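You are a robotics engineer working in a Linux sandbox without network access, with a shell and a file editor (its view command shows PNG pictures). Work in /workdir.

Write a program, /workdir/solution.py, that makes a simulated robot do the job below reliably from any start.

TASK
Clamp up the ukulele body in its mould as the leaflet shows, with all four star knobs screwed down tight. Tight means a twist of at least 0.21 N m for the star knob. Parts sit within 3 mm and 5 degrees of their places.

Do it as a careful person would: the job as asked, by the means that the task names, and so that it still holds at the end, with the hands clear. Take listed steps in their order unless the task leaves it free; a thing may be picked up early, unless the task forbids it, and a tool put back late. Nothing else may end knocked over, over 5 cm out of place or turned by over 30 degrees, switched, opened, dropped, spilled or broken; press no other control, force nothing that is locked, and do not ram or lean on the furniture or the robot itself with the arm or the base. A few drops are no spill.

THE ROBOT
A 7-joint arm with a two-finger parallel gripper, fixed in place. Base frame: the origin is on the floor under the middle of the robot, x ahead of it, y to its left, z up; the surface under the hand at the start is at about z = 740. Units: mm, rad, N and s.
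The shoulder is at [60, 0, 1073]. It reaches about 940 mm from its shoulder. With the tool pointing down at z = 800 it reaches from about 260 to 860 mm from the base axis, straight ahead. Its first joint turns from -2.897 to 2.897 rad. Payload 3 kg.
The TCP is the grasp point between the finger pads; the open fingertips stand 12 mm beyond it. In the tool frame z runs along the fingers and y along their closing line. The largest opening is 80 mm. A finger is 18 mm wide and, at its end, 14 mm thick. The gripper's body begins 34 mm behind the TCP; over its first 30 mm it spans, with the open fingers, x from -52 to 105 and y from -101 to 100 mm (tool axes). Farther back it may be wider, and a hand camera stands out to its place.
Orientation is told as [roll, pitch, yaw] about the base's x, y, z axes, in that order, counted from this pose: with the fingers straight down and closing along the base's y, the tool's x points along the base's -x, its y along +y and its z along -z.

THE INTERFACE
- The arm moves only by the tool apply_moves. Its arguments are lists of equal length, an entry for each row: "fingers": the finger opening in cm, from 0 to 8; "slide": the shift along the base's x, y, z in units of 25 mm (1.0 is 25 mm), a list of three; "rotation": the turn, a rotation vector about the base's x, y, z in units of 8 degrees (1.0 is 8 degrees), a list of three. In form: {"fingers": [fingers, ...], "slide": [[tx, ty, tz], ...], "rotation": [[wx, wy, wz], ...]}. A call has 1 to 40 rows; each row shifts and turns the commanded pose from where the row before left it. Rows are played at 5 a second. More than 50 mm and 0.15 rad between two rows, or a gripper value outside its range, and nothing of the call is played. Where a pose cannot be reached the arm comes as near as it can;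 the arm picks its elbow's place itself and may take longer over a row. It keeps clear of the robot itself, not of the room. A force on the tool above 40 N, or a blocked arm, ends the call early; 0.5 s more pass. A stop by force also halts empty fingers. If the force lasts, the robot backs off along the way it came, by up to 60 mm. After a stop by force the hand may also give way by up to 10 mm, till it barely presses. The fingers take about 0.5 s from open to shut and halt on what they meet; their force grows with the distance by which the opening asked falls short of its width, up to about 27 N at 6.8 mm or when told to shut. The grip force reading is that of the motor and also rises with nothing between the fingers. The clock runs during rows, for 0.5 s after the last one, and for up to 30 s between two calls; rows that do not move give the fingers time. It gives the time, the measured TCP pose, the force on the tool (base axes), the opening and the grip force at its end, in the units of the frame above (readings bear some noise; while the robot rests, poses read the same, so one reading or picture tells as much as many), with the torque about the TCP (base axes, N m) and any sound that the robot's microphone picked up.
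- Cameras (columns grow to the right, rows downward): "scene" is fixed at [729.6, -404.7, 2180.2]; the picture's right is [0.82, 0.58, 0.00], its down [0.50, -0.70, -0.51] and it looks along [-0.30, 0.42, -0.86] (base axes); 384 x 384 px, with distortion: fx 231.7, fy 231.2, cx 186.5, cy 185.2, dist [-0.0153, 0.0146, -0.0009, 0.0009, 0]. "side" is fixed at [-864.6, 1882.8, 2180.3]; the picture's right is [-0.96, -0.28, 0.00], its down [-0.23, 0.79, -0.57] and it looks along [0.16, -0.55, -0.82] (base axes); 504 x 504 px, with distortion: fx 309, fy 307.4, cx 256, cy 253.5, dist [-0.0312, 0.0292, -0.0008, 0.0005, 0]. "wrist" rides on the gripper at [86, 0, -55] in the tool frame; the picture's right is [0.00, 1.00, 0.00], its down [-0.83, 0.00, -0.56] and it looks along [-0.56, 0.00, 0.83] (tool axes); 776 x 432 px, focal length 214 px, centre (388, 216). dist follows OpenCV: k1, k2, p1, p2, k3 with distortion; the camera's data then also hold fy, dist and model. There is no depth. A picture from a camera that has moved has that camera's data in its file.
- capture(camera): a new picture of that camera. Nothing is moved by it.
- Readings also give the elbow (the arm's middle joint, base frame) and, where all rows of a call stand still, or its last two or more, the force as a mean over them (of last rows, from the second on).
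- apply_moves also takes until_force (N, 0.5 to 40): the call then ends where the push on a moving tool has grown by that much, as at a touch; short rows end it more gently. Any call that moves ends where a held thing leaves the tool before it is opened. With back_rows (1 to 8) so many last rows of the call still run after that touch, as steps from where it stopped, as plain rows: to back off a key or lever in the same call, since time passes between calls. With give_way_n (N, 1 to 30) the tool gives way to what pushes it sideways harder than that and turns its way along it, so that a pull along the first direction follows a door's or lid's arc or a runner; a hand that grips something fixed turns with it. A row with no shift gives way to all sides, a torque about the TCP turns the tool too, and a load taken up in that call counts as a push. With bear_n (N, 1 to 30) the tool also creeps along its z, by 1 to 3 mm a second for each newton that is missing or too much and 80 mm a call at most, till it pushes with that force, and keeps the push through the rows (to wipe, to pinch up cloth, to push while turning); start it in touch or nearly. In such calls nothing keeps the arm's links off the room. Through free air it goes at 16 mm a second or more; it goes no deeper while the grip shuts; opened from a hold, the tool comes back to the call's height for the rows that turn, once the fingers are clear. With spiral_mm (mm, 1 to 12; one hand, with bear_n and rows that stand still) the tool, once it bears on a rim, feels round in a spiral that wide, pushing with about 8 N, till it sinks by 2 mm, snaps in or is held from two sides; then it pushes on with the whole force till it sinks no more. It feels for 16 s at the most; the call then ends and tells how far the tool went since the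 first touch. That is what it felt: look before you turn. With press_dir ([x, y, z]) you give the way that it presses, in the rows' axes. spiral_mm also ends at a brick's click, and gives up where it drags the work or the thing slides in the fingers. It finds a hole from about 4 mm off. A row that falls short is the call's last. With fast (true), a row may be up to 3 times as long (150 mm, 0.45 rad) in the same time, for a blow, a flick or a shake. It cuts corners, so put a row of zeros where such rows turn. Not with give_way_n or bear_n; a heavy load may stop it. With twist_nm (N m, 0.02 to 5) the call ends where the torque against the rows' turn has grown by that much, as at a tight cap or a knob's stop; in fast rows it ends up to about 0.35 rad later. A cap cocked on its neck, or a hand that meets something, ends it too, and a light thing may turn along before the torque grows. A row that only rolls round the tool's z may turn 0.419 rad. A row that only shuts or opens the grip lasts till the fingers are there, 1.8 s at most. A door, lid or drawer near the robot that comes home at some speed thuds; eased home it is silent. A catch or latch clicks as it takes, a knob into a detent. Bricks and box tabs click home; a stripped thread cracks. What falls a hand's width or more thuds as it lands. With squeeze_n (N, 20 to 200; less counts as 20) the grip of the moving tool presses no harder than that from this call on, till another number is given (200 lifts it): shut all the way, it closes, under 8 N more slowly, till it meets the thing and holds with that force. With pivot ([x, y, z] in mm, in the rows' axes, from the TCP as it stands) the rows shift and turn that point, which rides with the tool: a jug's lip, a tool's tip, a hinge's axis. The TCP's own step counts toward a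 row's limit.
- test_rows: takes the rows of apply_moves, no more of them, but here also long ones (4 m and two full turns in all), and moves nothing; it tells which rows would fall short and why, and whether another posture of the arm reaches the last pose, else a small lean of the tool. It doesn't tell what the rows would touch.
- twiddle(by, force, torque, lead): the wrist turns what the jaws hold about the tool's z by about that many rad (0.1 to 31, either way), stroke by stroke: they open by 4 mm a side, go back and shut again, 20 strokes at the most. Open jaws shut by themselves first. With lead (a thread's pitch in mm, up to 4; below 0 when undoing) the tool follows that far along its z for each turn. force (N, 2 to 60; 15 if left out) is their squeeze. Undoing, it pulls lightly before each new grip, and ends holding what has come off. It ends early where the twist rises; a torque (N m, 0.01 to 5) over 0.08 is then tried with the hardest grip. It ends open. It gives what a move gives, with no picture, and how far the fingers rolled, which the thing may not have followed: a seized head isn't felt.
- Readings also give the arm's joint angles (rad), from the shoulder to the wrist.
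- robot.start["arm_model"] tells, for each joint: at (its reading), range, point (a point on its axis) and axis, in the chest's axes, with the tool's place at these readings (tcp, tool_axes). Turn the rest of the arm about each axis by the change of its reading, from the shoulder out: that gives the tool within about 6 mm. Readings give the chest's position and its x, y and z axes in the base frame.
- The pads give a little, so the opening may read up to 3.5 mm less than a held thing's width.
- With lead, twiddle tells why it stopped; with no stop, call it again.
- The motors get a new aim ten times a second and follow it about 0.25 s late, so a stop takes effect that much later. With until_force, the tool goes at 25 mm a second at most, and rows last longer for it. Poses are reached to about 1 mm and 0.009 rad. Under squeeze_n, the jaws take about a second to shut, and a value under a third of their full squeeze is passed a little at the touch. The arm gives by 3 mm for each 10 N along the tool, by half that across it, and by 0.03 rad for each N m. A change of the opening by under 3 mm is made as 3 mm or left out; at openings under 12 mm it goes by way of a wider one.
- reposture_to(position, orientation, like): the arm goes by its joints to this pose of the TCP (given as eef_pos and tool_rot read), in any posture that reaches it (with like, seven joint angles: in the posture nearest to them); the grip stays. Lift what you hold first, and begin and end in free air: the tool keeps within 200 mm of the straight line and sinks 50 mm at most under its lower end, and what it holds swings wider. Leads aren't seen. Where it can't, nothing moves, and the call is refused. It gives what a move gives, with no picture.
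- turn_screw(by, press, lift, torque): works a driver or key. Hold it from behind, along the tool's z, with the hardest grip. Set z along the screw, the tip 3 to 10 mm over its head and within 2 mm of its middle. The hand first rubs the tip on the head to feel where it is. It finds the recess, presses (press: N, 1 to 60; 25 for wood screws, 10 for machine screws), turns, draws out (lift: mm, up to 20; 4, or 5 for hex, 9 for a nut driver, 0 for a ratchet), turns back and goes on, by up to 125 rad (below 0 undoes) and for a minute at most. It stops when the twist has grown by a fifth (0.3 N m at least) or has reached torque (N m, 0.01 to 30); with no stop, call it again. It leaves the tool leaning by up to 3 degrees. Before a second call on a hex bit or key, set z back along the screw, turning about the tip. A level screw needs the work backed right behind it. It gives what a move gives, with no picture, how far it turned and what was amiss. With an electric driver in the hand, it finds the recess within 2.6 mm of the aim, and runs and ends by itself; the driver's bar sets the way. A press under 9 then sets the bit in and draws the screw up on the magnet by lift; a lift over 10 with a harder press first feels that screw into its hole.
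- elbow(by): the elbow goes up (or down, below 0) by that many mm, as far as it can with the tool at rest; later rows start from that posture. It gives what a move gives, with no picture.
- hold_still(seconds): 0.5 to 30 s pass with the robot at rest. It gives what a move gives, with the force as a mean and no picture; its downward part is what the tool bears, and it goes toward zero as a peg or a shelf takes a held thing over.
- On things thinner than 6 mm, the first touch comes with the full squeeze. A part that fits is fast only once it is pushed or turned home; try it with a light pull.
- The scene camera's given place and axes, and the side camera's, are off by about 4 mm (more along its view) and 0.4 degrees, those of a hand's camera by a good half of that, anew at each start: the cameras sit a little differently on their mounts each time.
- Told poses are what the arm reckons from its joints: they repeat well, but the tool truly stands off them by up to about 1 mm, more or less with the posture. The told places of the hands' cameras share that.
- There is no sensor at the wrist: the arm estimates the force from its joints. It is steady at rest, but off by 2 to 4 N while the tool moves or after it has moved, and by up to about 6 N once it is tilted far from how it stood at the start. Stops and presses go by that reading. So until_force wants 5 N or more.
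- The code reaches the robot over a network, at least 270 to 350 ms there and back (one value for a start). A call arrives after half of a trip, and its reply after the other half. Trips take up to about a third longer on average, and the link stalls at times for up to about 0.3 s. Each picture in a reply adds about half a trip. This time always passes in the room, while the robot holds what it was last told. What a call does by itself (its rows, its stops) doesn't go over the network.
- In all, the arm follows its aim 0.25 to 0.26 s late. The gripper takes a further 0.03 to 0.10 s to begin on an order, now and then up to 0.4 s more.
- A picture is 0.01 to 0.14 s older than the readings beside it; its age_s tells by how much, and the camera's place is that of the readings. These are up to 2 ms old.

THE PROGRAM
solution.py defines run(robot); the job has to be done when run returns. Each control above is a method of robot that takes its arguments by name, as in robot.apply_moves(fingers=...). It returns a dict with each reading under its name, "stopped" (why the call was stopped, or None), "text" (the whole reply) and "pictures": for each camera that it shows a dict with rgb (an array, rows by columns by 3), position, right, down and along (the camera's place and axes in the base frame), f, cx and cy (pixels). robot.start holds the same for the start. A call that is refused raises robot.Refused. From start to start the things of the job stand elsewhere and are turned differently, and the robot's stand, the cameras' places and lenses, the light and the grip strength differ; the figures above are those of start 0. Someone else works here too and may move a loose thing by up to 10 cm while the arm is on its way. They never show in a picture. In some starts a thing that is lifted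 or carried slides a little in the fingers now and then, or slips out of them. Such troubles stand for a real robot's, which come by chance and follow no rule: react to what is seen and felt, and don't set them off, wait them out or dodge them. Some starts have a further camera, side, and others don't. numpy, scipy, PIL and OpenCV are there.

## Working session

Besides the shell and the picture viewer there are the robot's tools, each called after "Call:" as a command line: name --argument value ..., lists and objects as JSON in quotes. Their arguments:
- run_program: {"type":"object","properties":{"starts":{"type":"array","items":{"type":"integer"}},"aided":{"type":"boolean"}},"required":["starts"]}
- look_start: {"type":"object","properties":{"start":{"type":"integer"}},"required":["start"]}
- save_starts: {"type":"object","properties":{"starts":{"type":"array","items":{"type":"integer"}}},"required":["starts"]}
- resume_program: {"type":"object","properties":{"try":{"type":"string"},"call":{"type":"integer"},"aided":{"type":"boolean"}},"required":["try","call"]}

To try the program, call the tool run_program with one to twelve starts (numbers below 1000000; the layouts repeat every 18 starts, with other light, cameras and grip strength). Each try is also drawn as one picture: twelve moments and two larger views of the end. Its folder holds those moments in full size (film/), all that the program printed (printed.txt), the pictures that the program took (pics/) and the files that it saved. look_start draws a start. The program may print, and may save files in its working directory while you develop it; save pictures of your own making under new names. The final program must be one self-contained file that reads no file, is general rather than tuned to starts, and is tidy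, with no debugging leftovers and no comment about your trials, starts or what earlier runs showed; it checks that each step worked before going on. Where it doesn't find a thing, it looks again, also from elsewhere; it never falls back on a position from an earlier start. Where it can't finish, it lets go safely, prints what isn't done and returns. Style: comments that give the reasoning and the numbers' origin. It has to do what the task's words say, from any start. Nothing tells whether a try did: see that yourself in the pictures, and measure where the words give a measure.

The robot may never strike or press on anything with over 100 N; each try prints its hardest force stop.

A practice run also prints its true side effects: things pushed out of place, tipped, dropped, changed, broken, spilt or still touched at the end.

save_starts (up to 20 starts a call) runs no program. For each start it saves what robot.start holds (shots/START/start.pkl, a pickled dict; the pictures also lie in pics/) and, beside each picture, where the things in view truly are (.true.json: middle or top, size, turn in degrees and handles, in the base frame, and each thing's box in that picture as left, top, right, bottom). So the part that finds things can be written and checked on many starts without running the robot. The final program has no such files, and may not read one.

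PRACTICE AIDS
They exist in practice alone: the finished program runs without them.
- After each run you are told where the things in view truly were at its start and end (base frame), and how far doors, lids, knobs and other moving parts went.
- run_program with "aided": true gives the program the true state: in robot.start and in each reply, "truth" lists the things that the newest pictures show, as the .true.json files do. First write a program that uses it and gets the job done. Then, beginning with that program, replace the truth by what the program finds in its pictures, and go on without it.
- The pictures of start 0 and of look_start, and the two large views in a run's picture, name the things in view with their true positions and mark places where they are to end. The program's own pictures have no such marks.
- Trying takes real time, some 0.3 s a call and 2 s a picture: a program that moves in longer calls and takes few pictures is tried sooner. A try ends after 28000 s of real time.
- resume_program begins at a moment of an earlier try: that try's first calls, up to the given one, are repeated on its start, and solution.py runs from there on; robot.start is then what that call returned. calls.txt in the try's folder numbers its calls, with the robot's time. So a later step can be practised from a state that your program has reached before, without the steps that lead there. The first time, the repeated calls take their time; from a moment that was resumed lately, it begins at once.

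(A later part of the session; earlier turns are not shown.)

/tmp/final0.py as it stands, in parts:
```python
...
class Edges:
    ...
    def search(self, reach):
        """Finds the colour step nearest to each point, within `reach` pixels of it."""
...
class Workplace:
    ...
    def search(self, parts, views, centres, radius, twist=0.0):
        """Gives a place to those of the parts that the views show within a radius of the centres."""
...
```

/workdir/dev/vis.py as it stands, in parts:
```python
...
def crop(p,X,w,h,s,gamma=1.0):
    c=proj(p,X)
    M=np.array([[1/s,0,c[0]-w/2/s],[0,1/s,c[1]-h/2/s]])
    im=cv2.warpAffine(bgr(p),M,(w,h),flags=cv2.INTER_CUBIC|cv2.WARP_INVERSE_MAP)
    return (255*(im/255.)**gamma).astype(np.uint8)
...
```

```bash
cd /workdir && cmp solution.py /tmp/solution_055.py && wc -l solution.py dev/[a-z]_*.py && cat dev/final.sh dev/build.sh && ls runs | tail -15
```

```text
  2216 solution.py
   102 dev/a_head.py
   144 dev/b_shape.py
   101 dev/c_parts.py
   194 dev/c_zkit.py
   257 dev/d_vision.py
   348 dev/e_arm.py
   120 dev/f_find.py
   279 dev/f_plan.py
   228 dev/g_cell.py
   461 dev/h_job.py
    13 dev/z_run.py
  4463 total
#!/bin/bash
cd /workdir; cat dev/[a-w]_*.py dev/z_run.py | grep -v '#DBG$' | cat -s > /tmp/final0.py
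python3 - <<'P'
import re
s=open('/tmp/final0.py').read()
# two blank lines before top-level definitions and section heads
s=re.sub(r'\n+(?=(def |class |@|# -{20,}\n# \w))','\n\n\n',s)
s=re.sub(r'(# -{20,})\n\n\n(?=def |class )',r'\1\n',s)
s=re.sub(r'(\n    [^\n]*\n)\n(?=[A-Za-z#])',r'\1\n\n',s)
open('/workdir/solution.py','w').write(s)
P
python3 -m py_compile solution.py; python3 -m pyflakes solution.py 2>/dev/null; wc solution.py
#!/bin/bash
cd /workdir; cat dev/[a-w]_*.py "$@" > solution.py; python3 -m py_compile solution.py
054_start193
054_start196
054_start197
055_start198
055_start200
055_start202
055_start205
055_start206
055_start208
055_start209
055_start210
055_start211
055_start212
055_start213
055_start214
```

```bash
cd /workdir && cat dev/h_job.py dev/z_run.py
```

```text
# ----------------------------------------------------------------------------
# The job
# ----------------------------------------------------------------------------
# The twist that ends a stroke. The arm's torque reading strays by up to 0.2 N m, which
# still leaves more than the 0.21 N m that the task asks for.
TWIST = 0.45
LOBE = np.pi / 3


def screwed(T, angle):
    """A pose turned clockwise about the vertical through it, and sunk as a thread takes it."""
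    return nudged(T, np.r_[0, 0, -PITCH * angle / (2 * np.pi), 0, 0, -angle])


class Job(Workplace):
    def __init__(self, robot):
        super().__init__(robot)
        self.grip = None      # how the load is held
        self.balked = []      # the hand's poses in which a grip has just failed

    # -- Looking ---------------------------------------------------------------
    def refit(self, part, view, spread):
        """Corrects the pose of a part that isn't in the hand. Returns the share of it that is borne out."""
        T, share = fit([view], part.shape, part.T, spread, self.screens(view, part), (7, 5, 3, 2, 1.5),
                       max(1.2, part.radius / 40))
        say('  refit', part.name, gap(part.T, T) * DEG, share)  #DBG
        part.T = T
        return share

    def see_load(self, view):
        """Measures how the part sits in the fingers, and tells whether the picture shows that.
        It can only slide along the pads and pivot on them."""
        part, tool = self.load, view.tool
        if view.opening < EMPTY:
            raise Dropped(f"the {part.name} is gone from the fingers")
        if self.grip.askew:
            return False
        # A curved edge may also twist a little between the pads, and a knob spin till it lies on its lobes.
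        curved = part in self.parts[:2] or part.shape is SOUNDBOARD
        spins, play = ((0, -1.5, 1.5, -3, 3) if curved else [0]), 0.03
        before, closing, along, slide = tool @ part.held, tool[:3, 1], tool[:3, 2], 2
        if part.shape is KNOB:
            spins, play, along = (0, 15, 30, 45), 0.3, before[:3, 2]
        if part.shape is WASHER:      # the fingers hide its width, so its distance can't be seen and is kept
            along, slide = unit(before[:3, 3] - view.eye), 0.2
        # A brace is too narrow to tell its distance by, which would pass for a shift along it.
        lengthwise = 0.4 if part in self.parts[5:8] else 2
        axes, others = squared(np.c_[np.cross(closing, along), closing, along]), self.screens(view, part)

        def rated(T, reaches=(6, 4, 2.5, 1.5)):
            if part.shape is WASHER:
                T = shifted(T, along * (along @ (before - T)[:3, 3]))
            spread = lengthwise, 0.4, slide, 0.03, 0.06, play
            T, share = fit([view], part.shape, T, spread, others, reaches, 1.5, axes)
            # Lines in the background may suit a wrong pose, so the less it has moved the likelier it is.
            # Any straight one would suit a flat part seen edge on.
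            moved = np.linalg.norm(part.strays(T, before), axis=1).max()
            edge_on = part.shape in (WASHER, SOUNDBOARD) and abs(carry(inv(T), view.eye)[2]) < 18
            return 0 if edge_on else share - min(0.007 * moved, 0.12), T

        found = [rated(before, (2.5, 1.5))]
        found += [rated(nudged(tool, np.r_[0, 0, 0, axes[:, 2] * deg(spin)]) @ part.held) for spin in spins]
        for enough, swing, travel in ((0.82, 30, 8), (0.6, 80, 16)):
            if max(rating for rating, _ in found) < enough:
                stances = [pose(R=rot(axes[:, 1] * deg(angle)) @ rot(axes[:, 2] * deg(spin)) @ tool[:3, :3]) @ part.held
                           for angle in np.arange(-swing, swing + 0.1, min(120 / part.radius, 5)) for spin in spins]
                spots = carry(tool, np.mgrid[-travel:travel + 1:2, 0:1, -6:travel + 5:2].reshape(3, -1).T)
                found += map(rated, sweep([Grain(view)], part.shape, stances, spots, 2, 3))
        share, T = max(found, key=lambda fitted: fitted[0])
        say('  held', carry(inv(tool) @ T @ inv(part.held), 0 * Z), gap(part.held, inv(tool) @ T)[3:] * 57.3, share, self.arm.opening)  #DBG
        if share > 0.45:
            part.held = inv(tool) @ T
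        return share > 0.45

    def see_mould(self, view):
        """The mould as the hand sees it from here, which takes out the arm's own error of about a millimetre."""
        T, share = fit([view], MOULD, self.mould.T, (1.5, 1.5, 1, 0.003, 0.003, 0.005), self.screens(view, self.mould),
                       (3, 2, 1.5), 3)
        say('  mould', carry(T, RIM * Z) - carry(self.mould.T, RIM * Z), gap(self.mould.T, T)[3:] * 57.3, share)  #DBG
        return T if share > 0.45 else self.mould.T

    # -- Taking and putting down -------------------------------------------------
    def planner(self, part):
        seat = self.mould.T @ part.seat
        return Planner(self.arm.chain, self.space(part), part, seat, lambda: self.staged(part), self.balked)

    def plan(self, part):
        """The next move for a part, and the steps that make it."""
        planner = self.planner(part)
        ways = [(functools.partial(planner.way, stops=stops), (self.take, self.set_down if stops else self.seat))
                for stops in range(4 * planner.takeable(part.T))]
        ways += [(planner.anyhow, (self.take, self.set_down))]
        for way, steps in ways + [(planner.dragging, (self.drag,)), (planner.pulling, (self.drag,))]:
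            move = way(part.T)
            if move:
                say('plan', part.name, 'stops', getattr(way, 'keywords', {}).get('stops', getattr(way, '__name__', '')), 'cost', move.cost, 'grip', move.grip.T[:3, 3], move.grip.T[:3, 1], 'tilt', np.degrees(np.arccos(-np.array([(move.start @ move.grip.T)[2, 2], (move.end @ move.grip.T)[2, 2]]).clip(-1, 1))))  #DBG
                return move, steps
        # A new look may show it otherwise, and for want of others the failed grips get another try.
        self.balked = []
        self.lose(part, part.T)
        raise Trouble(f"can't get a grip on the {part.name}")

    def approach(self, part, move):
        """Looks at the part from close by, since it may have been moved. Returns the hand's pose for the grip."""
        part.T, planned = move.start, move.start @ move.grip.T
        self.travel(backed(planned, Planner.HOVER))
        view = self.arm.look()
        if len(Edges(view, part.shape, part.T, self.screens(view, part), 1.2).pixels) < 15:
            return planned      # it is hidden from here, and only the fingers can tell
        share = self.refit(part, view, (3, 3, 1, 0.004, 0.004, 0.05))
        moved, turned = apart(move.start, part.T)
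        # A dark part in the hand's shadow shows few edges; that they lie where they should is then enough.
        if share < (0.45 if moved < 2 and turned < 0.05 else 0.62):
            self.balked.append(planned)
            self.lose(part, move.start)
            raise Trouble(f"the {part.name} isn't where it was")
        if moved > 5:
            raise Trouble(f"the {part.name} has shifted")
        return part.T @ move.grip.T

    def drag(self, part, move):
        """Slides a part along with the fingertips."""
        arm = self.arm
        arm.fingers = move.grip.width
        pressed = raised(self.approach(part, move), -3.5)
        arm.line(raised(pressed, 14))
        # Sent 3.5 mm into its top, the stretched arm presses with 5 N. Elsewhere 2 mm past the touch give more.
        if arm.creep(pressed, 2) and arm.chain.slack(pressed) > 80:
            pressed = raised(pressed, np.clip((arm.tool - pressed)[2, 3] - 2, 0, 2.5))
        say('  touch', gap(pressed, arm.tool) * DEG)  #DBG
        if apart(pressed, arm.tool)[0] < 7:      # else the wrong fingertip has come down on it
            arm.play([pressed] * 3 + between(pressed, move.end @ inv(move.start) @ pressed, 4), until_force=20)
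            say('  dragged', arm.force, gap(move.end @ move.grip.T, arm.tool) * DEG, arm.joints)  #DBG
        arm.play(between(arm.aim, raised(arm.aim, 15), 5))
        arm.line(backed(arm.aim, 40))
        say('  expected', carry(inv(self.mould.T), part.centre(move.end)), (inv(self.mould.T) @ move.end)[:3, 0])  #DBG
        self.lose(part, move.end)

    def take(self, part, move):
        """Grips a part and lifts it."""
        arm, grip = self.arm, move.grip
        arm.fingers = grip.before
        goal = self.approach(part, move)
        arm.line(backed(goal, 24))
        # Heights are good to a millimetre or so, which is too much for a washer that lies flat: there the
        # fingertips are sent on to graze the bench, and further still after a miss.
        deeper = 1.4 + 0.5 * min(len(self.balked), 2) if grip.grazes else 0
        # A fingertip may touch the bench a little early; a part that isn't thin is still held well then.
        there = (not arm.creep(raised(goal, -deeper), 4)
                 or apart(goal, arm.tool)[0] < np.clip(min(part.high - part.low) / 2, 2, 5))
        if there:
            arm.set_fingers(0)
        short = carry(inv(arm.tool), goal[:3, 3]) * [1, 0, 1]
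        say('  gripped', arm.opening, arm.force, gap(goal, arm.tool) * DEG)  #DBG
        if not (there and grip.least < arm.opening < grip.width + 3.5):
            arm.set_fingers(grip.before)
            arm.line(backed(arm.aim, 40))
            self.balked.append(goal)
            self.lose(part, part.T)
            raise Trouble(f"the fingers didn't get hold of the {part.name}")
        part.held, self.load, self.grip, self.balked = pose(short) @ grip.held, part, grip, []
        if arm.creep(raised(arm.aim, 30), 5):      # it is under something
            arm.creep(backed(arm.aim, 30), 5)

    def let_go(self):
        arm, part = self.arm, self.load
        part.T, self.load = arm.tool @ part.held, None
        arm.set_fingers(self.grip.after)
        arm.line(backed(arm.aim, 45))

    def set_down(self, part, move):
        arm, end, held = self.arm, move.end, part.held
        self.travel(raised(end, 30) @ inv(held))
        sure = self.see_load(arm.look())
        if apart(held, part.held)[1] > deg(20):      # too far for the hand to follow: the bench rights it
            part.held, sure = held, False
        goal = end @ inv(part.held)
        goal = raised(goal, max(0.3, 0.8 - self.space().over_ground(goal[None], hand_boxes(self.grip.after))[0]))
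        arm.line(raised(goal, 6 if sure else 18))
        arm.creep(goal, 2.5)
        say('  set down', str(arm.reply['stopped'])[:18], arm.force, gap(goal, arm.tool) * DEG)  #DBG
        self.let_go()
        # It may have toppled.
        part.T = end
        if self.refit(part, arm.look(), (3, 3, 1, 0.02, 0.02, 0.2)) < 0.75:
            self.lose(part, end)
        else:
            part.T = self.settled(part, part.T)

    def park(self):
        """Puts the load down on a free place, whichever way it is held."""
        part = self.load
        self.arm.creep(raised(self.arm.aim, part.depth + 5), 5)
        for held in (part.held, self.grip.held):      # as it hangs now, else as it was taken
            end = self.planner(part).resting(inv(held), self.grip.after)
            if end is not None:
                part.held = held
                return self.set_down(part, Move(0, self.grip, None, end))
        raise Stuck(f"there is no room to put the {part.name} down")

    # -- Fitting -------------------------------------------------------------------
    def feel_down(self, goal, depth, sway):
        """Lowers the load 4 mm past the tops of its pins or the edge of its slot, `depth` above the goal.
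        To find the way in, it first strokes to and fro in ever new directions, bearing with 2 to 7 N.
        Rows under 1 mm aren't played, and each is doubled for the arm to follow."""
        if sway:
            rows = [shifted(goal, Z * (depth - z) + sway * rot(Z * k * deg(155)) @ X)
                    for k, z in enumerate(np.linspace(0.5, 2.3, 15))]
            self.arm.play([T for T in rows for _ in range(2)], until_force=16)
        self.arm.play([raised(goal, depth - 4)] * 2, until_force=8)

    def enter(self, part, seat):
        """Gets the part down its pins or into its slot, which have no lead-in. A long part that catches
        at one end pivots in the fingers without any force to be felt: a picture tells."""
        arm = self.arm
        for sway in (0, 1.0, 1.5, 1.0, 2.0, 1.5, 2.5):
            goal = seat @ inv(part.held)
            if self.space().hand_clear(raised(goal, 3), self.grip.after) < 0:
                raise Trouble(f"the {part.name} has slid too far in the fingers")
            arm.line(raised(goal, part.depth + 3), 8)
            self.feel_down(goal, part.depth, sway)
            stop = arm.reply['stopped']  #DBG
            if not self.see_load(arm.look()):
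                break
            heights = part.strays(arm.tool @ part.held, seat)[:, 2]
            say('  enter', sway, stop and stop[:18], arm.force, 'heights', heights.min() - part.depth, heights.max() - part.depth, self.off(seat))  #DBG
            if heights.max() < part.depth - 1.8:
                # A knob is let go just short of its thread, and a washer before the fingertips, which reach
                # under it, press on the bar: that would lever up the bar's other end.
                under = -carry(inv(part.held), [(-9, 0, 12), (9, 0, 12)])[:, 2].min()
                short = max(under - 0.3, 2) if part.shape is WASHER else THREAD + 1 if part.shape is KNOB else 0.5
                end = raised(seat, short) @ inv(part.held)
                arm.creep(end)
                say('  down', str(arm.reply['stopped'])[:18], arm.force, self.off(seat))  #DBG
                if apart(end, arm.tool)[0] < 4:
                    return
                heights = part.strays(arm.tool @ part.held, seat)[:, 2]
            arm.line(raised(arm.aim, max(part.depth + 2 - heights.min(), 3)), 8)
        raise Trouble(f"the {part.name} doesn't go in")

    def off(self, seat):  #DBG
        return (np.kron(np.eye(2), self.mould.T[:3, :3].T) @ gap(seat, self.arm.tool @ self.load.held)) * DEG  #DBG

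    def seat(self, part, move):
        """Brings the held part to its seat, lets go and checks that it stays there."""
        arm, first, second = self.arm, part is self.parts[0], part is self.parts[1]
        nominal = inv(self.mould.T) @ move.end
        # The spreader passes the short brace's pockets on their neck side and slides under them.
        # The second side passes the ends of the first a little wide, above the mould's rim.
        aside, height = (-24 * Y, 36) if part.shape is SPREADER else (-3 * X, 41) if second else (0 * X, None)
        hover = raised(self.mould.T @ shifted(nominal, aside), part.over) @ inv(part.held)
        if part.shape is BAR and carry(inv(self.mould.T), arm.aim[:3, 3])[0] > MOULD[0].high[0]:
            # Turned crosswise first, it can't fall into the slot beside the mould, where no finger would reach it.
            arm.travel(shifted(hover, self.mould.T[:3, :3] @ [160, -nominal[1, 3], 10]), self.space(), part)
        self.travel(hover)
        view = arm.look()
        if not self.see_load(view):
            raise Trouble(f"can't make out how the {part.name} is held")
        M = self.see_mould(view)
        # The sides go in a little short of the mould's wall, so as not to catch on its rim.
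        seat = M @ shifted(nominal, -1.5 * X if first else 0.5 * X if second else 0 * X)
        if height:
            arm.line(raised(M @ shifted(nominal, aside), height) @ inv(part.held), 8)
            arm.creep(raised(seat, height) @ inv(part.held))
        self.enter(part, seat)
        if first:
            arm.creep(M @ shifted(nominal, 0.7 * X + 0.5 * Z) @ inv(part.held))
        self.let_go()
        self.check(part, raised(M @ nominal, THREAD if part.shape is KNOB else 0))
        if part.shape is not KNOB:      # the seat itself tells best where it is
            part.T = move.end

    def check(self, part, seat):
        """A single picture mixes up height and slant, so it is asked whether it fits the part in its seat
        about as well as in any pose nearby."""
        view, left = self.arm.look(), part.T
        part.T, spin = seat, 0.2 if part.shape is KNOB else 0.005
        in_seat, seated = self.refit(part, view, (0.5, 0.5, 0.3, 0.002, 0.002, spin)), part.T
        part.T = left
        anywhere = self.refit(part, view, (3, 3, 3, 0.05, 0.05, 0.05))
        say('==', part.name, in_seat, anywhere, gap(seat, seated) * DEG, gap(seat, part.T) * DEG)  #DBG
        if in_seat > max(0.55, anywhere - 0.15) and apart(seat, seated)[0] < 2.5:
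            part.T, part.done = seated, True
            return
        if anywhere < 0.62:
            self.lose(part, left)
        raise Trouble(f"the {part.name} isn't in its seat")

    def install(self, part):
        """Takes a part to its seat. After any trouble it begins anew from how things then lie."""
        for attempt in range(20):
            if part.done:
                return
            try:
                if self.load:
                    self.park()
                    if part is self.parts[1]:      # in catching, it may have levered the first side off the wall
                        self.parts[0].done = False
                        self.install(self.parts[0])
                if part.T is None:
                    self.hunt(part, attempt)
                if part.T is None:
                    raise Stuck(f"can't find the {part.name}")
                move, steps = self.plan(part)
                for step in steps:
                    step(part, move)
            except Stuck:
                raise
            except Trouble as trouble:
                say('TROUBLE', trouble, self.arm.opening, carry(inv(self.mould.T), self.arm.tool[:3, 3]), self.arm.reply['text'][-160:].replace('\n', ' | '))  #DBG
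                if self.load and (isinstance(trouble, Dropped) or self.arm.opening < EMPTY):
                    self.lose(part, self.arm.tool @ part.held)
        if not part.done:
            raise Stuck(f"the {part.name} can't be got into its seat")

    def confirm(self, washer):
        """Looks at a washer again before a knob hides it, and puts it back if it has come off its stud."""
        for turn in (0.4, -0.4, 1.2):
            view = self.look_at(washer.centre(), 130, turn, 0.45)
            seen = view and self.refit(washer, view, (1, 1, 0.3, 0.005, 0.005, 0.005)) > 0.55
            washer.T = self.mould.T @ washer.seat
            if seen:
                return
        washer.done = False
        self.lose(washer, washer.T)
        self.install(washer)

    # -- Screwing the knobs down -----------------------------------------------------
    def straddle(self, knob):
        """Brings the open fingers round a knob on its stud, where the joints have most room for a stroke.
        Returns that pose and the lobes that a stroke may pass. Near the base the elbow folds too far for an
        upright hand, so it leans, and then turns less far."""
        arm, chain, stud = self.arm, self.arm.chain, carry(self.mould.T, knob.seat[:3, 3])
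        # The axis is taken halfway between the stud as surveyed and the knob as seen.
        upright = flat(*(stud + knob.T[:3, 3])[:2] / 2, knob.T[2, 3], yaw_of(knob.T))

        def room(T, lobes):
            angles = np.linspace(0, LOBE * lobes + deg(20), 2 * lobes + 3)
            postures = [chain.posture(screwed(T, angle)) for angle in angles]
            return min(-1 if q is None else min(chain.roll_left(q), 10 * chain.fold_left(q)) for q in postures)

        for lean, lobes in ((0, 3), (24, 2), (24, 1)):
            grips = from_above(8 * Z, Y, 26.8, 0, {lean, -lean})[::2]
            poses = [upright @ twin @ grip.T for twin in knob.twins for grip in grips]
            goal = max([T for T in poses if T[2, 0] > -0.01], key=lambda T: room(T, lobes))      # camera up
            if room(goal, lobes) > 0.4:
                break
        arm.fingers = 40
        self.travel(raised(goal, 30))
        if arm.creep(goal, 6) and apart(goal, arm.tool)[0] > 3:
            raise Trouble("the fingers don't get round a star knob")
        return goal, lobes

    def stroke(self, begin, angle, step):
        """Turns the knob, pressing a little so that its thread takes, and goes back with open fingers.
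        Tells whether the knob held back: the twist ended the stroke, or the lobes forced the jaws apart,
        which with their 15 mm lever takes 0.3 N m even of a weak grip of 20 N."""
        arm = self.arm
        most = 0.4 if begin[2, 2] < -0.999 else 0.14      # what a row may turn
        arm.set_fingers(0)
        width = arm.opening
        # Each way's first row doesn't turn: it only makes up for how far the hand has strayed.
        angles = np.linspace(0, angle, int(angle / min(step, most)) + 2)
        stopped = arm.play([raised(screwed(begin, a), -0.25 * a) for a in angles], twist_nm=TWIST)
        say('    stroke', stopped and stopped[:30], np.array(arm.reply['torque']), arm.force, arm.opening, arm.joints[[2, 3, 6]])  #DBG
        held_back = width > 20 and ("torque" in (stopped or "") or arm.opening > width + 1.5)
        turned = wrap(yaw_of(begin @ inv(arm.tool)) - angle / 2) + angle / 2
        arm.set_fingers(40)
        arm.glide([raised(screwed(begin, a), PITCH * (a - turned) / (2 * np.pi))
                   for a in np.linspace(turned, 0, int(abs(turned) / most) + 2)])
        return held_back

    def wind(self, knob, lobes, beyond=0.0, step=0.4):
        """Turns a knob on by so many lobes, or till it holds back; after whole lobes the fingers meet its flats
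        again. A last stroke may go `beyond` that. Returns whether it held back, and its height above its seat."""
        arm, (begin, most), stopped = self.arm, self.straddle(knob), False
        strokes = [LOBE * min(most, lobes - done) for done in range(0, max(lobes, 1), most)]
        strokes[-1] += beyond
        for angle in strokes:
            stopped = self.stroke(begin, angle, step)
            if stopped:
                break
            begin, knob.T = (raised(T, -PITCH * angle / (2 * np.pi)) for T in (begin, knob.T))
        view = arm.look()
        arm.line(raised(arm.aim, 30))
        others = self.screens(view, knob)
        # It may have stayed behind, if its thread didn't take at once.
        T, share = max((fit([view], KNOB, knob.T @ flat(0, 0, z, deg(spin)), (1, 1, 2, 0.01, 0.01, 0.2), others,
                            (6, 4, 2.5, 1.5), 1.2) for spin in (0, 15, 30, 45) for z in (0, 2.5)),
                       key=lambda found: found[1])
        say('  knob', gap(self.mould.T @ knob.seat, T) * DEG, share)  #DBG
        if share < 0.55:
            raise Trouble("a star knob isn't to be seen on its stud")
        knob.T = T
        return stopped, T[2, 3] - knob.seat[2, 3]

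    def run_down(self, knob):
        """Spins a knob down to just above its washer. Any further and it would lever the bar about
        the soundboard's edge, lifting the other end above the start of the thread."""
        height = knob.T[2, 3] - knob.seat[2, 3]
        for _ in range(6):
            if height < 2.2:
                return
            _, height = self.wind(knob, int(np.clip(round(6 * (height - 1.7) / PITCH), 3, 18)))
        raise Trouble("a star knob doesn't run down its thread")

    def tighten(self):
        """Goes crosswise round the knobs, half a turn at a time, till each has held back. Then each must
        hold back a short slow stroke as well, and be seen down on its washer. Both strokes end between
        two flats, where slipping jaws show."""
        knobs = [self.parts[k] for k in (-4, -1, -3, -2)]
        loose = knobs
        for _ in range(14):
            if loose:
                loose = [knob for knob in loose if not self.wind(knob, 3, deg(20), 0.22)[0]]
                continue
            tries = [self.wind(knob, 0, deg(25), 0.06) for knob in knobs]
            loose = [knob for knob, (stopped, height) in zip(knobs, tries) if not stopped or height > 1.8]
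            if not loose:
                return
        raise Trouble("a star knob doesn't come tight")

    # -- The whole -------------------------------------------------------------------
    def persist(self, step, *arguments):
        """Does a step with empty fingers, and again if it goes wrong."""
        for left in (2, 1, 0):
            try:
                return step(*arguments)
            except Trouble:
                say('TROUBLE', traceback.format_exc()[-90:].strip().split('\n')[-1])  #DBG
                if not left:
                    raise
                self.withdraw(40)

    def withdraw(self, height):
        """Puts down what is held, opens the fingers and lifts the hand."""
        if self.load:
            try:
                self.park()
            except Trouble:
                # Lowered till it touches, it is at least not dropped.
                self.arm.creep(raised(self.arm.aim, BENCH - self.arm.aim[2, 3]), 5)
                self.let_go()
        self.arm.set_fingers(max(self.arm.fingers, 40))
        self.arm.creep(raised(self.arm.aim, height), 5)

    def work(self):
        self.persist(self.survey)
        self.persist(self.spot_leaflet)
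        self.persist(self.take_stock)
        washers, knobs = self.parts[-8:-4], self.parts[-4:]
        for part in self.parts[:-4]:
            self.install(part)
        for washer in washers:
            self.persist(self.confirm, washer)
        for knob in knobs:
            self.install(knob)
            self.persist(self.run_down, knob)
        self.persist(self.tighten)



def run(robot):
    job = Job(robot)
    try:
        job.work()
        print("The body is clamped up in its mould, and all four star knobs are tight.")
    except Exception as trouble:      # whatever went wrong, the hand still has to let go
        left = [f"fit the {part.name}" for part in job.parts if not part.done] + ["tighten the star knobs"]
        print(f"Not finished: {trouble}. Still to do: {', '.join(left)}.")
    try:
        job.withdraw(100)
    except (Trouble, robot.Refused) as trouble:
        print(f"The hand may not be clear of the work: {trouble}.")
```

```bash
cd /workdir && cat dev/a_head.py dev/g_cell.py
```

```text
"""Clamps up a ukulele body in its mould, in the order of the leaflet: two sides, neck and tail block,
waist spreader, three braces, soundboard, two clamp bars, four washers and four star knobs.

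Everything is found with the hand's camera, by fitting the kit's shapes to the edges in its pictures.
Each part is looked at before it is taken, in the fingers, and in its seat. One that has been moved or
has fallen is searched for, and one that lies badly is set down and taken anew till it stands upright.
The knobs are screwed down crosswise till each holds back a twist well above the 0.21 N m asked for.
"""
import contextlib
import functools
import itertools

import cv2
import numpy as np
from scipy.interpolate import CubicSpline
from scipy.spatial import KDTree
from scipy.spatial.distance import cdist
from scipy.spatial.transform import Rotation

# ----------------------------------------------------------------------------
# Poses: 4 x 4 matrices, mm and rad
# ----------------------------------------------------------------------------
X, Y, Z = np.eye(3)
DOWN = np.diag([-1.0, 1.0, -1.0])       # the tool's axes when tool_rot reads zero
CORNERS = np.array(list(itertools.product((False, True), repeat=3)))
deg = np.radians


def unit(v):
    v = np.asarray(v, float)
    return v / np.maximum(np.linalg.norm(v, axis=-1, keepdims=True), 1e-12)


def rot(vector):
    return Rotation.from_rotvec(vector).as_matrix()


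def rotvec(R):
    axis, cosine = np.array([R[2, 1] - R[1, 2], R[0, 2] - R[2, 0], R[1, 0] - R[0, 1]]) / 2, (R.trace() - 1) / 2
    sine = np.sqrt(axis @ axis) + 1e-15
    # The short cut saves much time in planning, but loses its digits near half a turn.
    return axis * np.arctan2(sine, cosine) / sine if cosine > -0.9 else Rotation.from_matrix(R).as_rotvec()


def squared(axes):
    """The rotation nearest to three rounded axes."""
    u, _, vt = np.linalg.svd(axes)
    return u @ vt


def pose(p=(0, 0, 0), R=None):
    T = np.eye(4)
    T[:3, 3] = p
    if R is not None:
        T[:3, :3] = R
    return T


def flat(x, y, z, yaw=0.0):
    return pose((x, y, z), rot(Z * yaw))


def inv(T):
    return pose(-T[:3, :3].T @ T[:3, 3], T[:3, :3].T)


def carry(T, points):
    return np.asarray(points, float) @ T[:3, :3].T + T[:3, 3]


def shifted(T, by):
    return pose(T[:3, 3] + by, T[:3, :3])


def raised(T, by):
    return shifted(T, Z * by)


def nudged(T, step):
    """T after a shift step[:3] and a turn step[3:] about its own origin."""
    return pose(T[:3, 3] + step[:3], rot(step[3:]) @ T[:3, :3])


def gap(A, B):
    """The step that takes pose A to pose B."""
    return np.concatenate([B[:3, 3] - A[:3, 3], rotvec(B[:3, :3] @ A[:3, :3].T)])


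def apart(A, B):
    """Distance and angle between two poses."""
    step = gap(A, B)
    return np.linalg.norm(step[:3]), np.linalg.norm(step[3:])


def yaw_of(T):
    return np.arctan2(T[1, 0], T[0, 0])


def wrap(angle):
    return (angle + np.pi) % (2 * np.pi) - np.pi


# ----------------------------------------------------------------------------
# The workplace: where things are, and looking at them
# ----------------------------------------------------------------------------
def missing_kinds(parts):
    """One part of each shape that has no known place, with the number of them."""
    missing = [part for part in parts if part.T is None]
    return [(part, sum(other.shape is part.shape for other in missing))
            for part in {id(part.shape): part for part in missing}.values()]


class Workplace:
    SURE = 0.72      # a true pose has over 0.8 of its edges borne out, a false one seldom over 0.7

    def __init__(self, robot):
        self.arm = Arm(robot)
        self.mould, self.rests = Thing("mould", MOULD, done=True), Thing("rests", RESTS, screen=[])
        # As a screen it is a little lower, so that it doesn't hide the foot of what stands on it.
        screen = [box(*BOARD_X, -BOARD_Y, BOARD_Y, BENCH, BOARD - 2)]
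        self.board = Thing("workboard", WORKBOARD, screen=screen, done=True)
        self.leaflet = Thing("leaflet", LEAFLET)
        self.parts = kit()
        self.load = None      # the part in the hand

    def things(self, without=()):
        return [t for t in [self.mould, self.board, self.rests, self.leaflet] + self.parts
                if t.T is not None and t is not self.load and t not in without]

    def space(self, *without):
        return Space(self.mould.T, self.things(without))

    def screens(self, view, thing):
        """The bodies that may hide a thing in a view."""
        bodies = [(t.screen, t.T) for t in self.things([thing])]
        if self.load not in (None, thing):
            bodies.append((self.load.shape, view.tool @ self.load.held))
        return bodies

    def lose(self, part, T):
        """Forgets a part's pose; it was at T last."""
        part.last_seen, part.T, self.load = T, None, None

    def travel(self, goal):
        if not self.arm.travel(goal, self.space(), self.load):
            raise Trouble("no clear way for the arm")

    def look_at(self, spot, distance, turn=0.0, pitch=0.3):
        """A picture of a spot, with the camera facing `turn` away from the arm's own direction or
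        as near to that as the arm can; None if it can't. At a pitch of 0.6 the camera looks straight down."""
        outwards = np.arctan2(spot[1], spot[0] - self.arm.chain.shoulder[0])
        space = self.space()
        for further, less, aside in itertools.product((1, 1.4, 2), (0, 0.3, 0.6), (0, -0.5, 0.5, -1)):
            R = rot(Z * (outwards + turn + aside * np.copysign(1, turn))) @ rot(Y * (pitch - less)) @ DOWN
            camera = pose(R=R) @ self.arm.mount.T
            goal = pose(spot - camera[:3, 3] - further * distance * camera[:3, 2], R)
            # The hand stays above any part that may stand there unseen.
            if goal[2, 3] > BOARD + 85 and space.hand_clear(goal, 80) > 12 and self.arm.travel(goal, space, self.load):
                return self.arm.look()

    def spot_mould(self):
        """Finds the mould roughly: in the first picture, else from high up on an arc over the bench."""
        arm, view = self.arm, self.arm.first_view
        for bearing in (0, 0.7, -0.7, 1.4, -1.4, None):
            T, share = find_mould(view)
            if share > self.SURE:
                return T
            if bearing is not None:
                arm.line(raised(arm.aim, max(0, 1130 - arm.aim[2, 3])))
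                arm.line(flat(0, 0, 1130, bearing) @ pose((470, 0, 0), rot(Y * 0.25) @ DOWN), 35)
                view = arm.look()
        raise Trouble("the mould isn't to be seen")

    def views_from(self, *stations):
        """Pictures from those stations (x, y, z, yaw, pitch) in the mould's frame that are in reach."""
        views = []
        for x, y, z, yaw, pitch in stations:
            goal = self.mould.T @ pose((x, y, z), rot(Z * yaw) @ rot(Y * pitch) @ DOWN)
            if self.arm.chain.posture(goal) is not None:
                self.travel(goal)
                views.append(self.arm.look())
        return views

    def survey(self):
        """Finds the mould and calibrates the camera on it."""
        self.mould.T = self.board.T = self.rests.T = self.spot_mould()
        # Till the leaflet is seen, it is taken to stand right behind the workboard.
        self.leaflet.T = self.mould.T @ flat(BOARD_X[1], 0, BENCH) @ LEAFLET_FRAME
        views = self.views_from((70, 0, 1010, 0, 0), (20, 0, 930, 0, 0.45), (0, 0, 930, 1.57, 0), (0, 0, 930, 2.8, 0),
                                (0, 0, 930, -1.4, 0), (0, 0, 930, 0, -0.15), (105, -150, 945, 0, 0),
                                (105, 150, 945, 0, 0))
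        self.mould.T = self.board.T = self.rests.T = M = calibrate(views, MOULD, self.mould.T)
        say('mould', M[:3, 3], np.degrees(yaw_of(M)), borne_out(views, MOULD, M))  #DBG
        if borne_out(views, MOULD, M) < self.SURE:
            raise Trouble("the mould doesn't look as it should")
        # Parts with a rest are expected on it; each is looked at before it is taken.
        for part in self.parts:
            part.T = None if part.home is None else M @ part.home

    def spot_leaflet(self):
        """The leaflet stands close behind the clamp bars, in the hand's way. Each pair of views shows
        its lower corners."""
        M = self.mould.T
        for x, y, z in ((105, 150, 945), (90, 230, 945), (80, 90, 990)):
            views = self.views_from((x, y, z, 0, 0), (x, -y, z, 0, 0))
            found = find_leaflet(views, M, [(BAR, M @ place) for place in BAR_HOMES]) if views else None
            say('leaflet', found is not None and ((inv(M) @ found)[:2, 3], np.degrees(yaw_of(inv(M) @ found))))  #DBG
            if found is not None:      # taken as 2 degrees steeper, to keep the hand a few millimetres off it
                self.leaflet.T = nudged(found, np.r_[0, 0, 0, -deg(2) * M[:3, 1]])
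                return

    def take_stock(self):
        """Finds the loose parts. They are laid out in the leaflet's order, the blocks and the spreader
        near the braces and the knobs near the washers, so that is where the search begins."""
        knobs = [part for part in self.parts if part.shape is KNOB]
        others = [part for part in self.parts if part.home is None and part not in knobs]
        for parts, centres in ((others, [(220, -210), (220, -350)]), (knobs, [(-80, 410), (140, 420)])):
            centres = [carry(self.mould.T, (x, y, BOARD)) for x, y in centres]
            # A part that is still missing then may be hidden by another; it is hunted when its turn comes.
            for part in parts:
                part.last_seen = pose(np.mean(centres, 0))
            self.search(parts, self.views_of(centres, 210, ((0.5, 0.3), (-0.5, 0.1))), centres, 150)

    def hunt(self, part, attempt):
        """Looks for a part where it was last, then ever farther from there over all the bench that is in reach.
        Each look is from a somewhat different side."""
        near = part.centre(part.last_seen) * [1, 1, 0]
        near[2] = RIM if np.linalg.norm(near - self.mould.T[:3, 3]) < 170 else BOARD
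        spots = carry(self.mould.T, [(x, y, BOARD) for x in (-60, 100, 260) for y in range(-480, 481, 160)])
        for k, spot in enumerate([near, near] + sorted(spots, key=lambda spot: np.linalg.norm(spot - near))):
            say('hunt', part.name, k, carry(inv(self.mould.T), spot))  #DBG
            if k > 7: return  #DBG
            twist = 0.3 * ((2 * k + attempt) % 3)
            views = self.views_of([spot], 210, ((twist, 0.3), (twist + 0.9, 0.2), (twist - 0.9, 0.2)))
            self.review(views, spot)
            self.search([part], views, [spot], 125, twist)
            if part.T is not None:
                return

    def views_of(self, centres, distance, looks):
        self.arm.fingers = 80
        views = [self.look_at(centre, distance, turn, pitch) for centre in centres for turn, pitch in looks]
        return [view for view in views if view]

    def review(self, views, spot):
        """Corrects the poses of the loose parts round a spot: whatever moved one may have nudged others."""
        for part in self.parts if views else ():
            if part.T is not None and not part.done and np.linalg.norm(part.centre() - spot) < 170:
                T, share = fit(views, part.shape, part.T, (4, 4, 0.3, 0.005, 0.005, 0.1), self.screens(views[0], part),
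                               (8, 5, 3, 2, 1.5))
                say('  review', part.name, gap(part.T, T) * DEG, share)  #DBG
                part.T = T if share > 0.62 else part.T

    def search(self, parts, views, centres, radius, twist=0.0):
        """Gives a place to those of the parts that the views show within a radius of the centres."""
        if not views:
            return
        far = Finder(views, self.things(), self.space())
        guesses = [(*guess, part) for part, count in missing_kinds(parts)
                   for place in far.places(part, centres, radius, count + 2) for guess in far.lying(part, place)]
        self.assign(parts, guesses + [(*far.rate(part, part.last_seen), part) for part in parts if part.T is None], 0.8)
        # What is left unexplained is looked at from close by.
        tried = []
        while missing_kinds(parts) and len(tried) < len(parts) + 2:
            far = Finder(views, self.things(), self.space())
            lists = [far.places(part, centres, radius, 3) for part, _ in missing_kinds(parts)]
            # A big part shows by its shape even where it leans, a small one rather as something odd.
            lists.insert(1 if parts[0].radius > 60 else 0, far.oddities(centres, radius, 4))
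            place = next((place for places in itertools.zip_longest(*lists) for place in places
                          if place is not None and all(np.linalg.norm(place - other) > 20 for other in tried)), None)
            if place is None:
                return
            tried.append(place)
            say('closer look', carry(inv(self.mould.T), place))  #DBG
            close = self.views_of([place], max(150, 1.5 * parts[0].radius), ((twist + 0.7, 0.45), (twist - 0.7, 0.15)))
            near = Finder(close, self.things(), self.space())
            for poses, least in ((near.lying, 0.82), (near.leaning, self.SURE)) if close else ():
                guesses = [(*guess, part) for part, _ in missing_kinds(parts) for guess in poses(part, place)]
                if self.assign(parts, guesses, least):
                    break

    def assign(self, parts, guesses, least):
        """Takes the guesses (rating, pose, a part of that kind) best first. Tells if any was taken."""
        say('guesses', [(g[2].name[:4], round(float(g[0]), 2)) for g in sorted(guesses, key=lambda guess: -guess[0])[:8]])  #DBG
        taken = False
        for rating, T, kind in sorted(guesses, key=lambda guess: -guess[0]):
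            part = next((part for part in parts if part.shape is kind.shape and part.T is None), None)
            if part and rating > least and self.vacant(part, T):
                part.T, taken = self.settled(part, T), True
                say('found', part.name, rating, self.tell(part))  #DBG
        return taken

    def vacant(self, part, T):
        centres = [other.centre() for other in self.parts if other.T is not None and other.radius < 60]
        return self.space(part).sunk(part, T) < 5 and all(np.linalg.norm(part.centre(T) - c) > 12 for c in centres)

    def settled(self, part, T):
        """Pictures tell height and slant least well, the more so the smaller a part is.
        One that nearly lies flat does so exactly."""
        ups = np.array([twin[:3, :3] @ up for twin in part.twins for up in part.ups]) @ T[:3, :3].T
        up = ups[ups[:, 2].argmax()]
        level = nudged(T, np.r_[0, 0, 0, np.cross(up, Z)])
        points, space = carry(level, part.skin), self.space()
        above = np.min(points[:, 2] - space.level(points))
        if space.on_mould(part.centre(T)):
            above = min(points[:, 2].min() - LEDGES, key=abs)
        return raised(level, -above) if up[2] > np.cos(max(deg(4.5), 2.2 / part.radius)) and abs(above) < 3.5 else T

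    def staged(self, part):
        """The poses in which a part may be set down on its way. Each way of lying gets the place on the
        workboard that has most room round it and is easy to reach, about where the sides stood."""
        if part.shape is SOUNDBOARD:      # off its rests, too little of it is left to grip
            return [self.mould.T @ part.home]
        spots = np.array([(x, y, BOARD) for x in range(-80, 81, 20) for y in range(-380, -199, 10)])
        reach = np.linalg.norm((carry(self.mould.T, spots) - self.arm.chain.shoulder)[:, :2], axis=1)
        cloud = carry(inv(self.mould.T), self.space(part).cloud)
        others = KDTree(cloud[cloud[:, 2] > BOARD + 2, :2])
        found = [self.mould.T @ part.home] if part.shape is WASHER else []      # on its post it is easier to take
        for stance in part.stances(part.ups, deg(30)):
            outline = np.unique(np.round(carry(stance, part.skin)[:, :2] / 8), axis=0) * 8 + spots[:, None, :2]
            room = others.query(outline)[0].min(1) * (outline[..., 0].min(1) > BOARD_X[0])
            best = np.argmax(np.where(room > 12, np.minimum(room, 100) - 0.2 * np.abs(reach - 500), -np.inf))
            found += [self.mould.T @ shifted(stance, spots[best])] if room[best] > 12 else []
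        return found

    def tell(self, part):  #DBG
        T = inv(self.mould.T) @ part.T  #DBG
        return f"at {part.centre(T).round(1)} up {T[2, :3].round(2)} x {T[:3, 0].round(2)}"  #DBG
```

```bash
cd /workdir && cat dev/x4.py dev/rep.sh; cat runs/055_start208/printed.txt; ls runs/055_start208 runs/055_start208/film; ls runs/055_start208/pics | tail -8
```

```text
import pickle, time, traceback, base64, zlib
LOG=[]; STATES=[]; OUT=open('log.txt','w'); DEG=np.array([1,1,1,57.3,57.3,57.3]); CALLS=[0]; T0=time.time()
np.set_printoptions(precision=2,suppress=True,linewidth=200)
STATE=None
def say(*a):
    print(f'[{len(LOG)} c{CALLS[0]} {time.time()-T0:.0f}s]',*[round(float(x),2) if isinstance(x,(float,np.floating)) else x for x in a],file=OUT,flush=True)
class Counted:
    def __init__(s,r): s._r=r; s.start=r.start; s.Refused=r.Refused
    def __getattr__(s,n):
        f=getattr(s._r,n)
        def g(**k):
            CALLS[0]+=1; r=f(**k); t=r.get('text','')
            if r.get('stopped') and not any(x in r['stopped'] for x in ('torque',)): say('   STOP',n,r['stopped'][:150],r.get('eef_pos'),r.get('force'))
            for line in t.split('\n'):
                if line.startswith(('sound','heard','micro')): say('   SOUND',line[:100])
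            return r
        return g
def logged(w):
    arm=w.arm
    def look():
        arm.rest(); r=arm.robot.capture(camera='wrist'); v=View(r['pictures']['wrist'],arm.tool,arm.opening,arm.mount)
        LOG.append(dict(pic=r['pictures']['wrist'],tool=arm.tool,opening=arm.opening,truth=r.get('truth'),q=arm.joints,parts=[(p.T,p.held if p is w.load else None) for p in w.parts],done=[p.done for p in w.parts],call=CALLS[0],leaflet=w.leaflet.T)); return v
    arm.look=look
def restored(robot):
    S=pickle.loads(zlib.decompress(base64.b64decode(STATE))); r=Counted(robot); CALLS[0]=S['call']
    r.start=dict(S['start'],**{k:v for k,v in robot.start.items() if k!='pictures'}); r.start['chest position']=S['start']['chest position']; r.start['chest axes']=S['start']['chest axes']
    w=Job(r); w.arm.mount.T=S['mount']; w.mould.T=w.board.T=w.rests.T=S['M']; w.leaflet.T=S['leaflet']; w.arm.fingers=w.arm.opening
    for p,(T,H),d in zip(w.parts,S['parts'],S['done']):
        p.T,p.done,p.held=T,d,H; p.last_seen=w.mould.T@flat(0,420 if p.shape is KNOB else -280,BOARD)
        if H is not None: w.load=p; w.arm.fingers=0; w.grip=p.grips[0]
    return w
def main(w):
    if STATE is not None: w.survey=w.spot_leaflet=w.take_stock=lambda:None
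    w.work(); w.withdraw(100); print('done')
def run(robot):
    cv2.setNumThreads(1)
    w=Job(Counted(robot)) if STATE is None else restored(robot); logged(w)
    try: main(w)
    except Exception: say(traceback.format_exc()); print(traceback.format_exc()[-300:])
    finally:
        pickle.dump(dict(log=LOG,M=w.mould.T,mount=w.arm.mount.T),open('close.pkl','wb'))
#!/bin/bash
# summary of the newest runs
cd /workdir; n=$(ls runs | tail -1 | cut -c1-3); n=${1:-$n}
for r in runs/${n}_*; do echo "$r: $(grep -c '\] == ' $r/log.txt) checks; last: $(tail -1 $r/log.txt | cut -c1-110)"; grep "TROUBLE\|Error\|SOUND\|plan.*stops [^0]\|STOP.*\(40 N\|block\|left\)" $r/log.txt | sed 's/ grip \[.*\] tilt/ tilt/; s/ | chest.*//; s/\] [^]]*joints allow.*/]/' | cut -c1-140 | head -${2:-25}; done
The body is clamped up in its mould, and all four star knobs are tight.
runs/055_start208:
calls.txt
film
film.png
pics
printed.txt
solution.py

runs/055_start208/film:
00_0s.png
01_40s.png
02_75s.png
03_217s.png
04_347s.png
05_492s.png
06_707s.png
07_973s.png
08_1268s.png
09_1561s.png
10_1826s.png
11_2095s.png
970_wrist.json
970_wrist.png
979_wrist.json
979_wrist.png
988_wrist.json
988_wrist.png
997_wrist.json
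997_wrist.png
```

```bash
cd /workdir && python3 - <<'P'
from PIL import Image
import glob,re
ims=[]
for s in (208,198,202,214):
    fs=sorted(glob.glob(f'runs/055_start{s}/pics/*_wrist.png'),key=lambda f:int(re.search(r'(\d+)_wrist',f).group(1)))[-4:]
    ims.append([Image.open(f).convert('RGB').crop((188,60,588,432)) for f in fs])
    print(s,fs)
W=Image.new('RGB',(1600,372*4))
for r,row in enumerate(ims):
    for c,im in enumerate(row): W.paste(im,(400*c,372*r))
W.save('/tmp/knobs055.png')
P
```

```text
208 ['runs/055_start208/pics/1016_wrist.png', 'runs/055_start208/pics/1025_wrist.png', 'runs/055_start208/pics/1034_wrist.png', 'runs/055_start208/pics/1043_wrist.png']
198 ['runs/055_start198/pics/1234_wrist.png', 'runs/055_start198/pics/1243_wrist.png', 'runs/055_start198/pics/1252_wrist.png', 'runs/055_start198/pics/1261_wrist.png']
202 ['runs/055_start202/pics/913_wrist.png', 'runs/055_start202/pics/923_wrist.png', 'runs/055_start202/pics/932_wrist.png', 'runs/055_start202/pics/941_wrist.png']
214 ['runs/055_start214/pics/841_wrist.png', 'runs/055_start214/pics/850_wrist.png', 'runs/055_start214/pics/859_wrist.png', 'runs/055_start214/pics/868_wrist.png']
```

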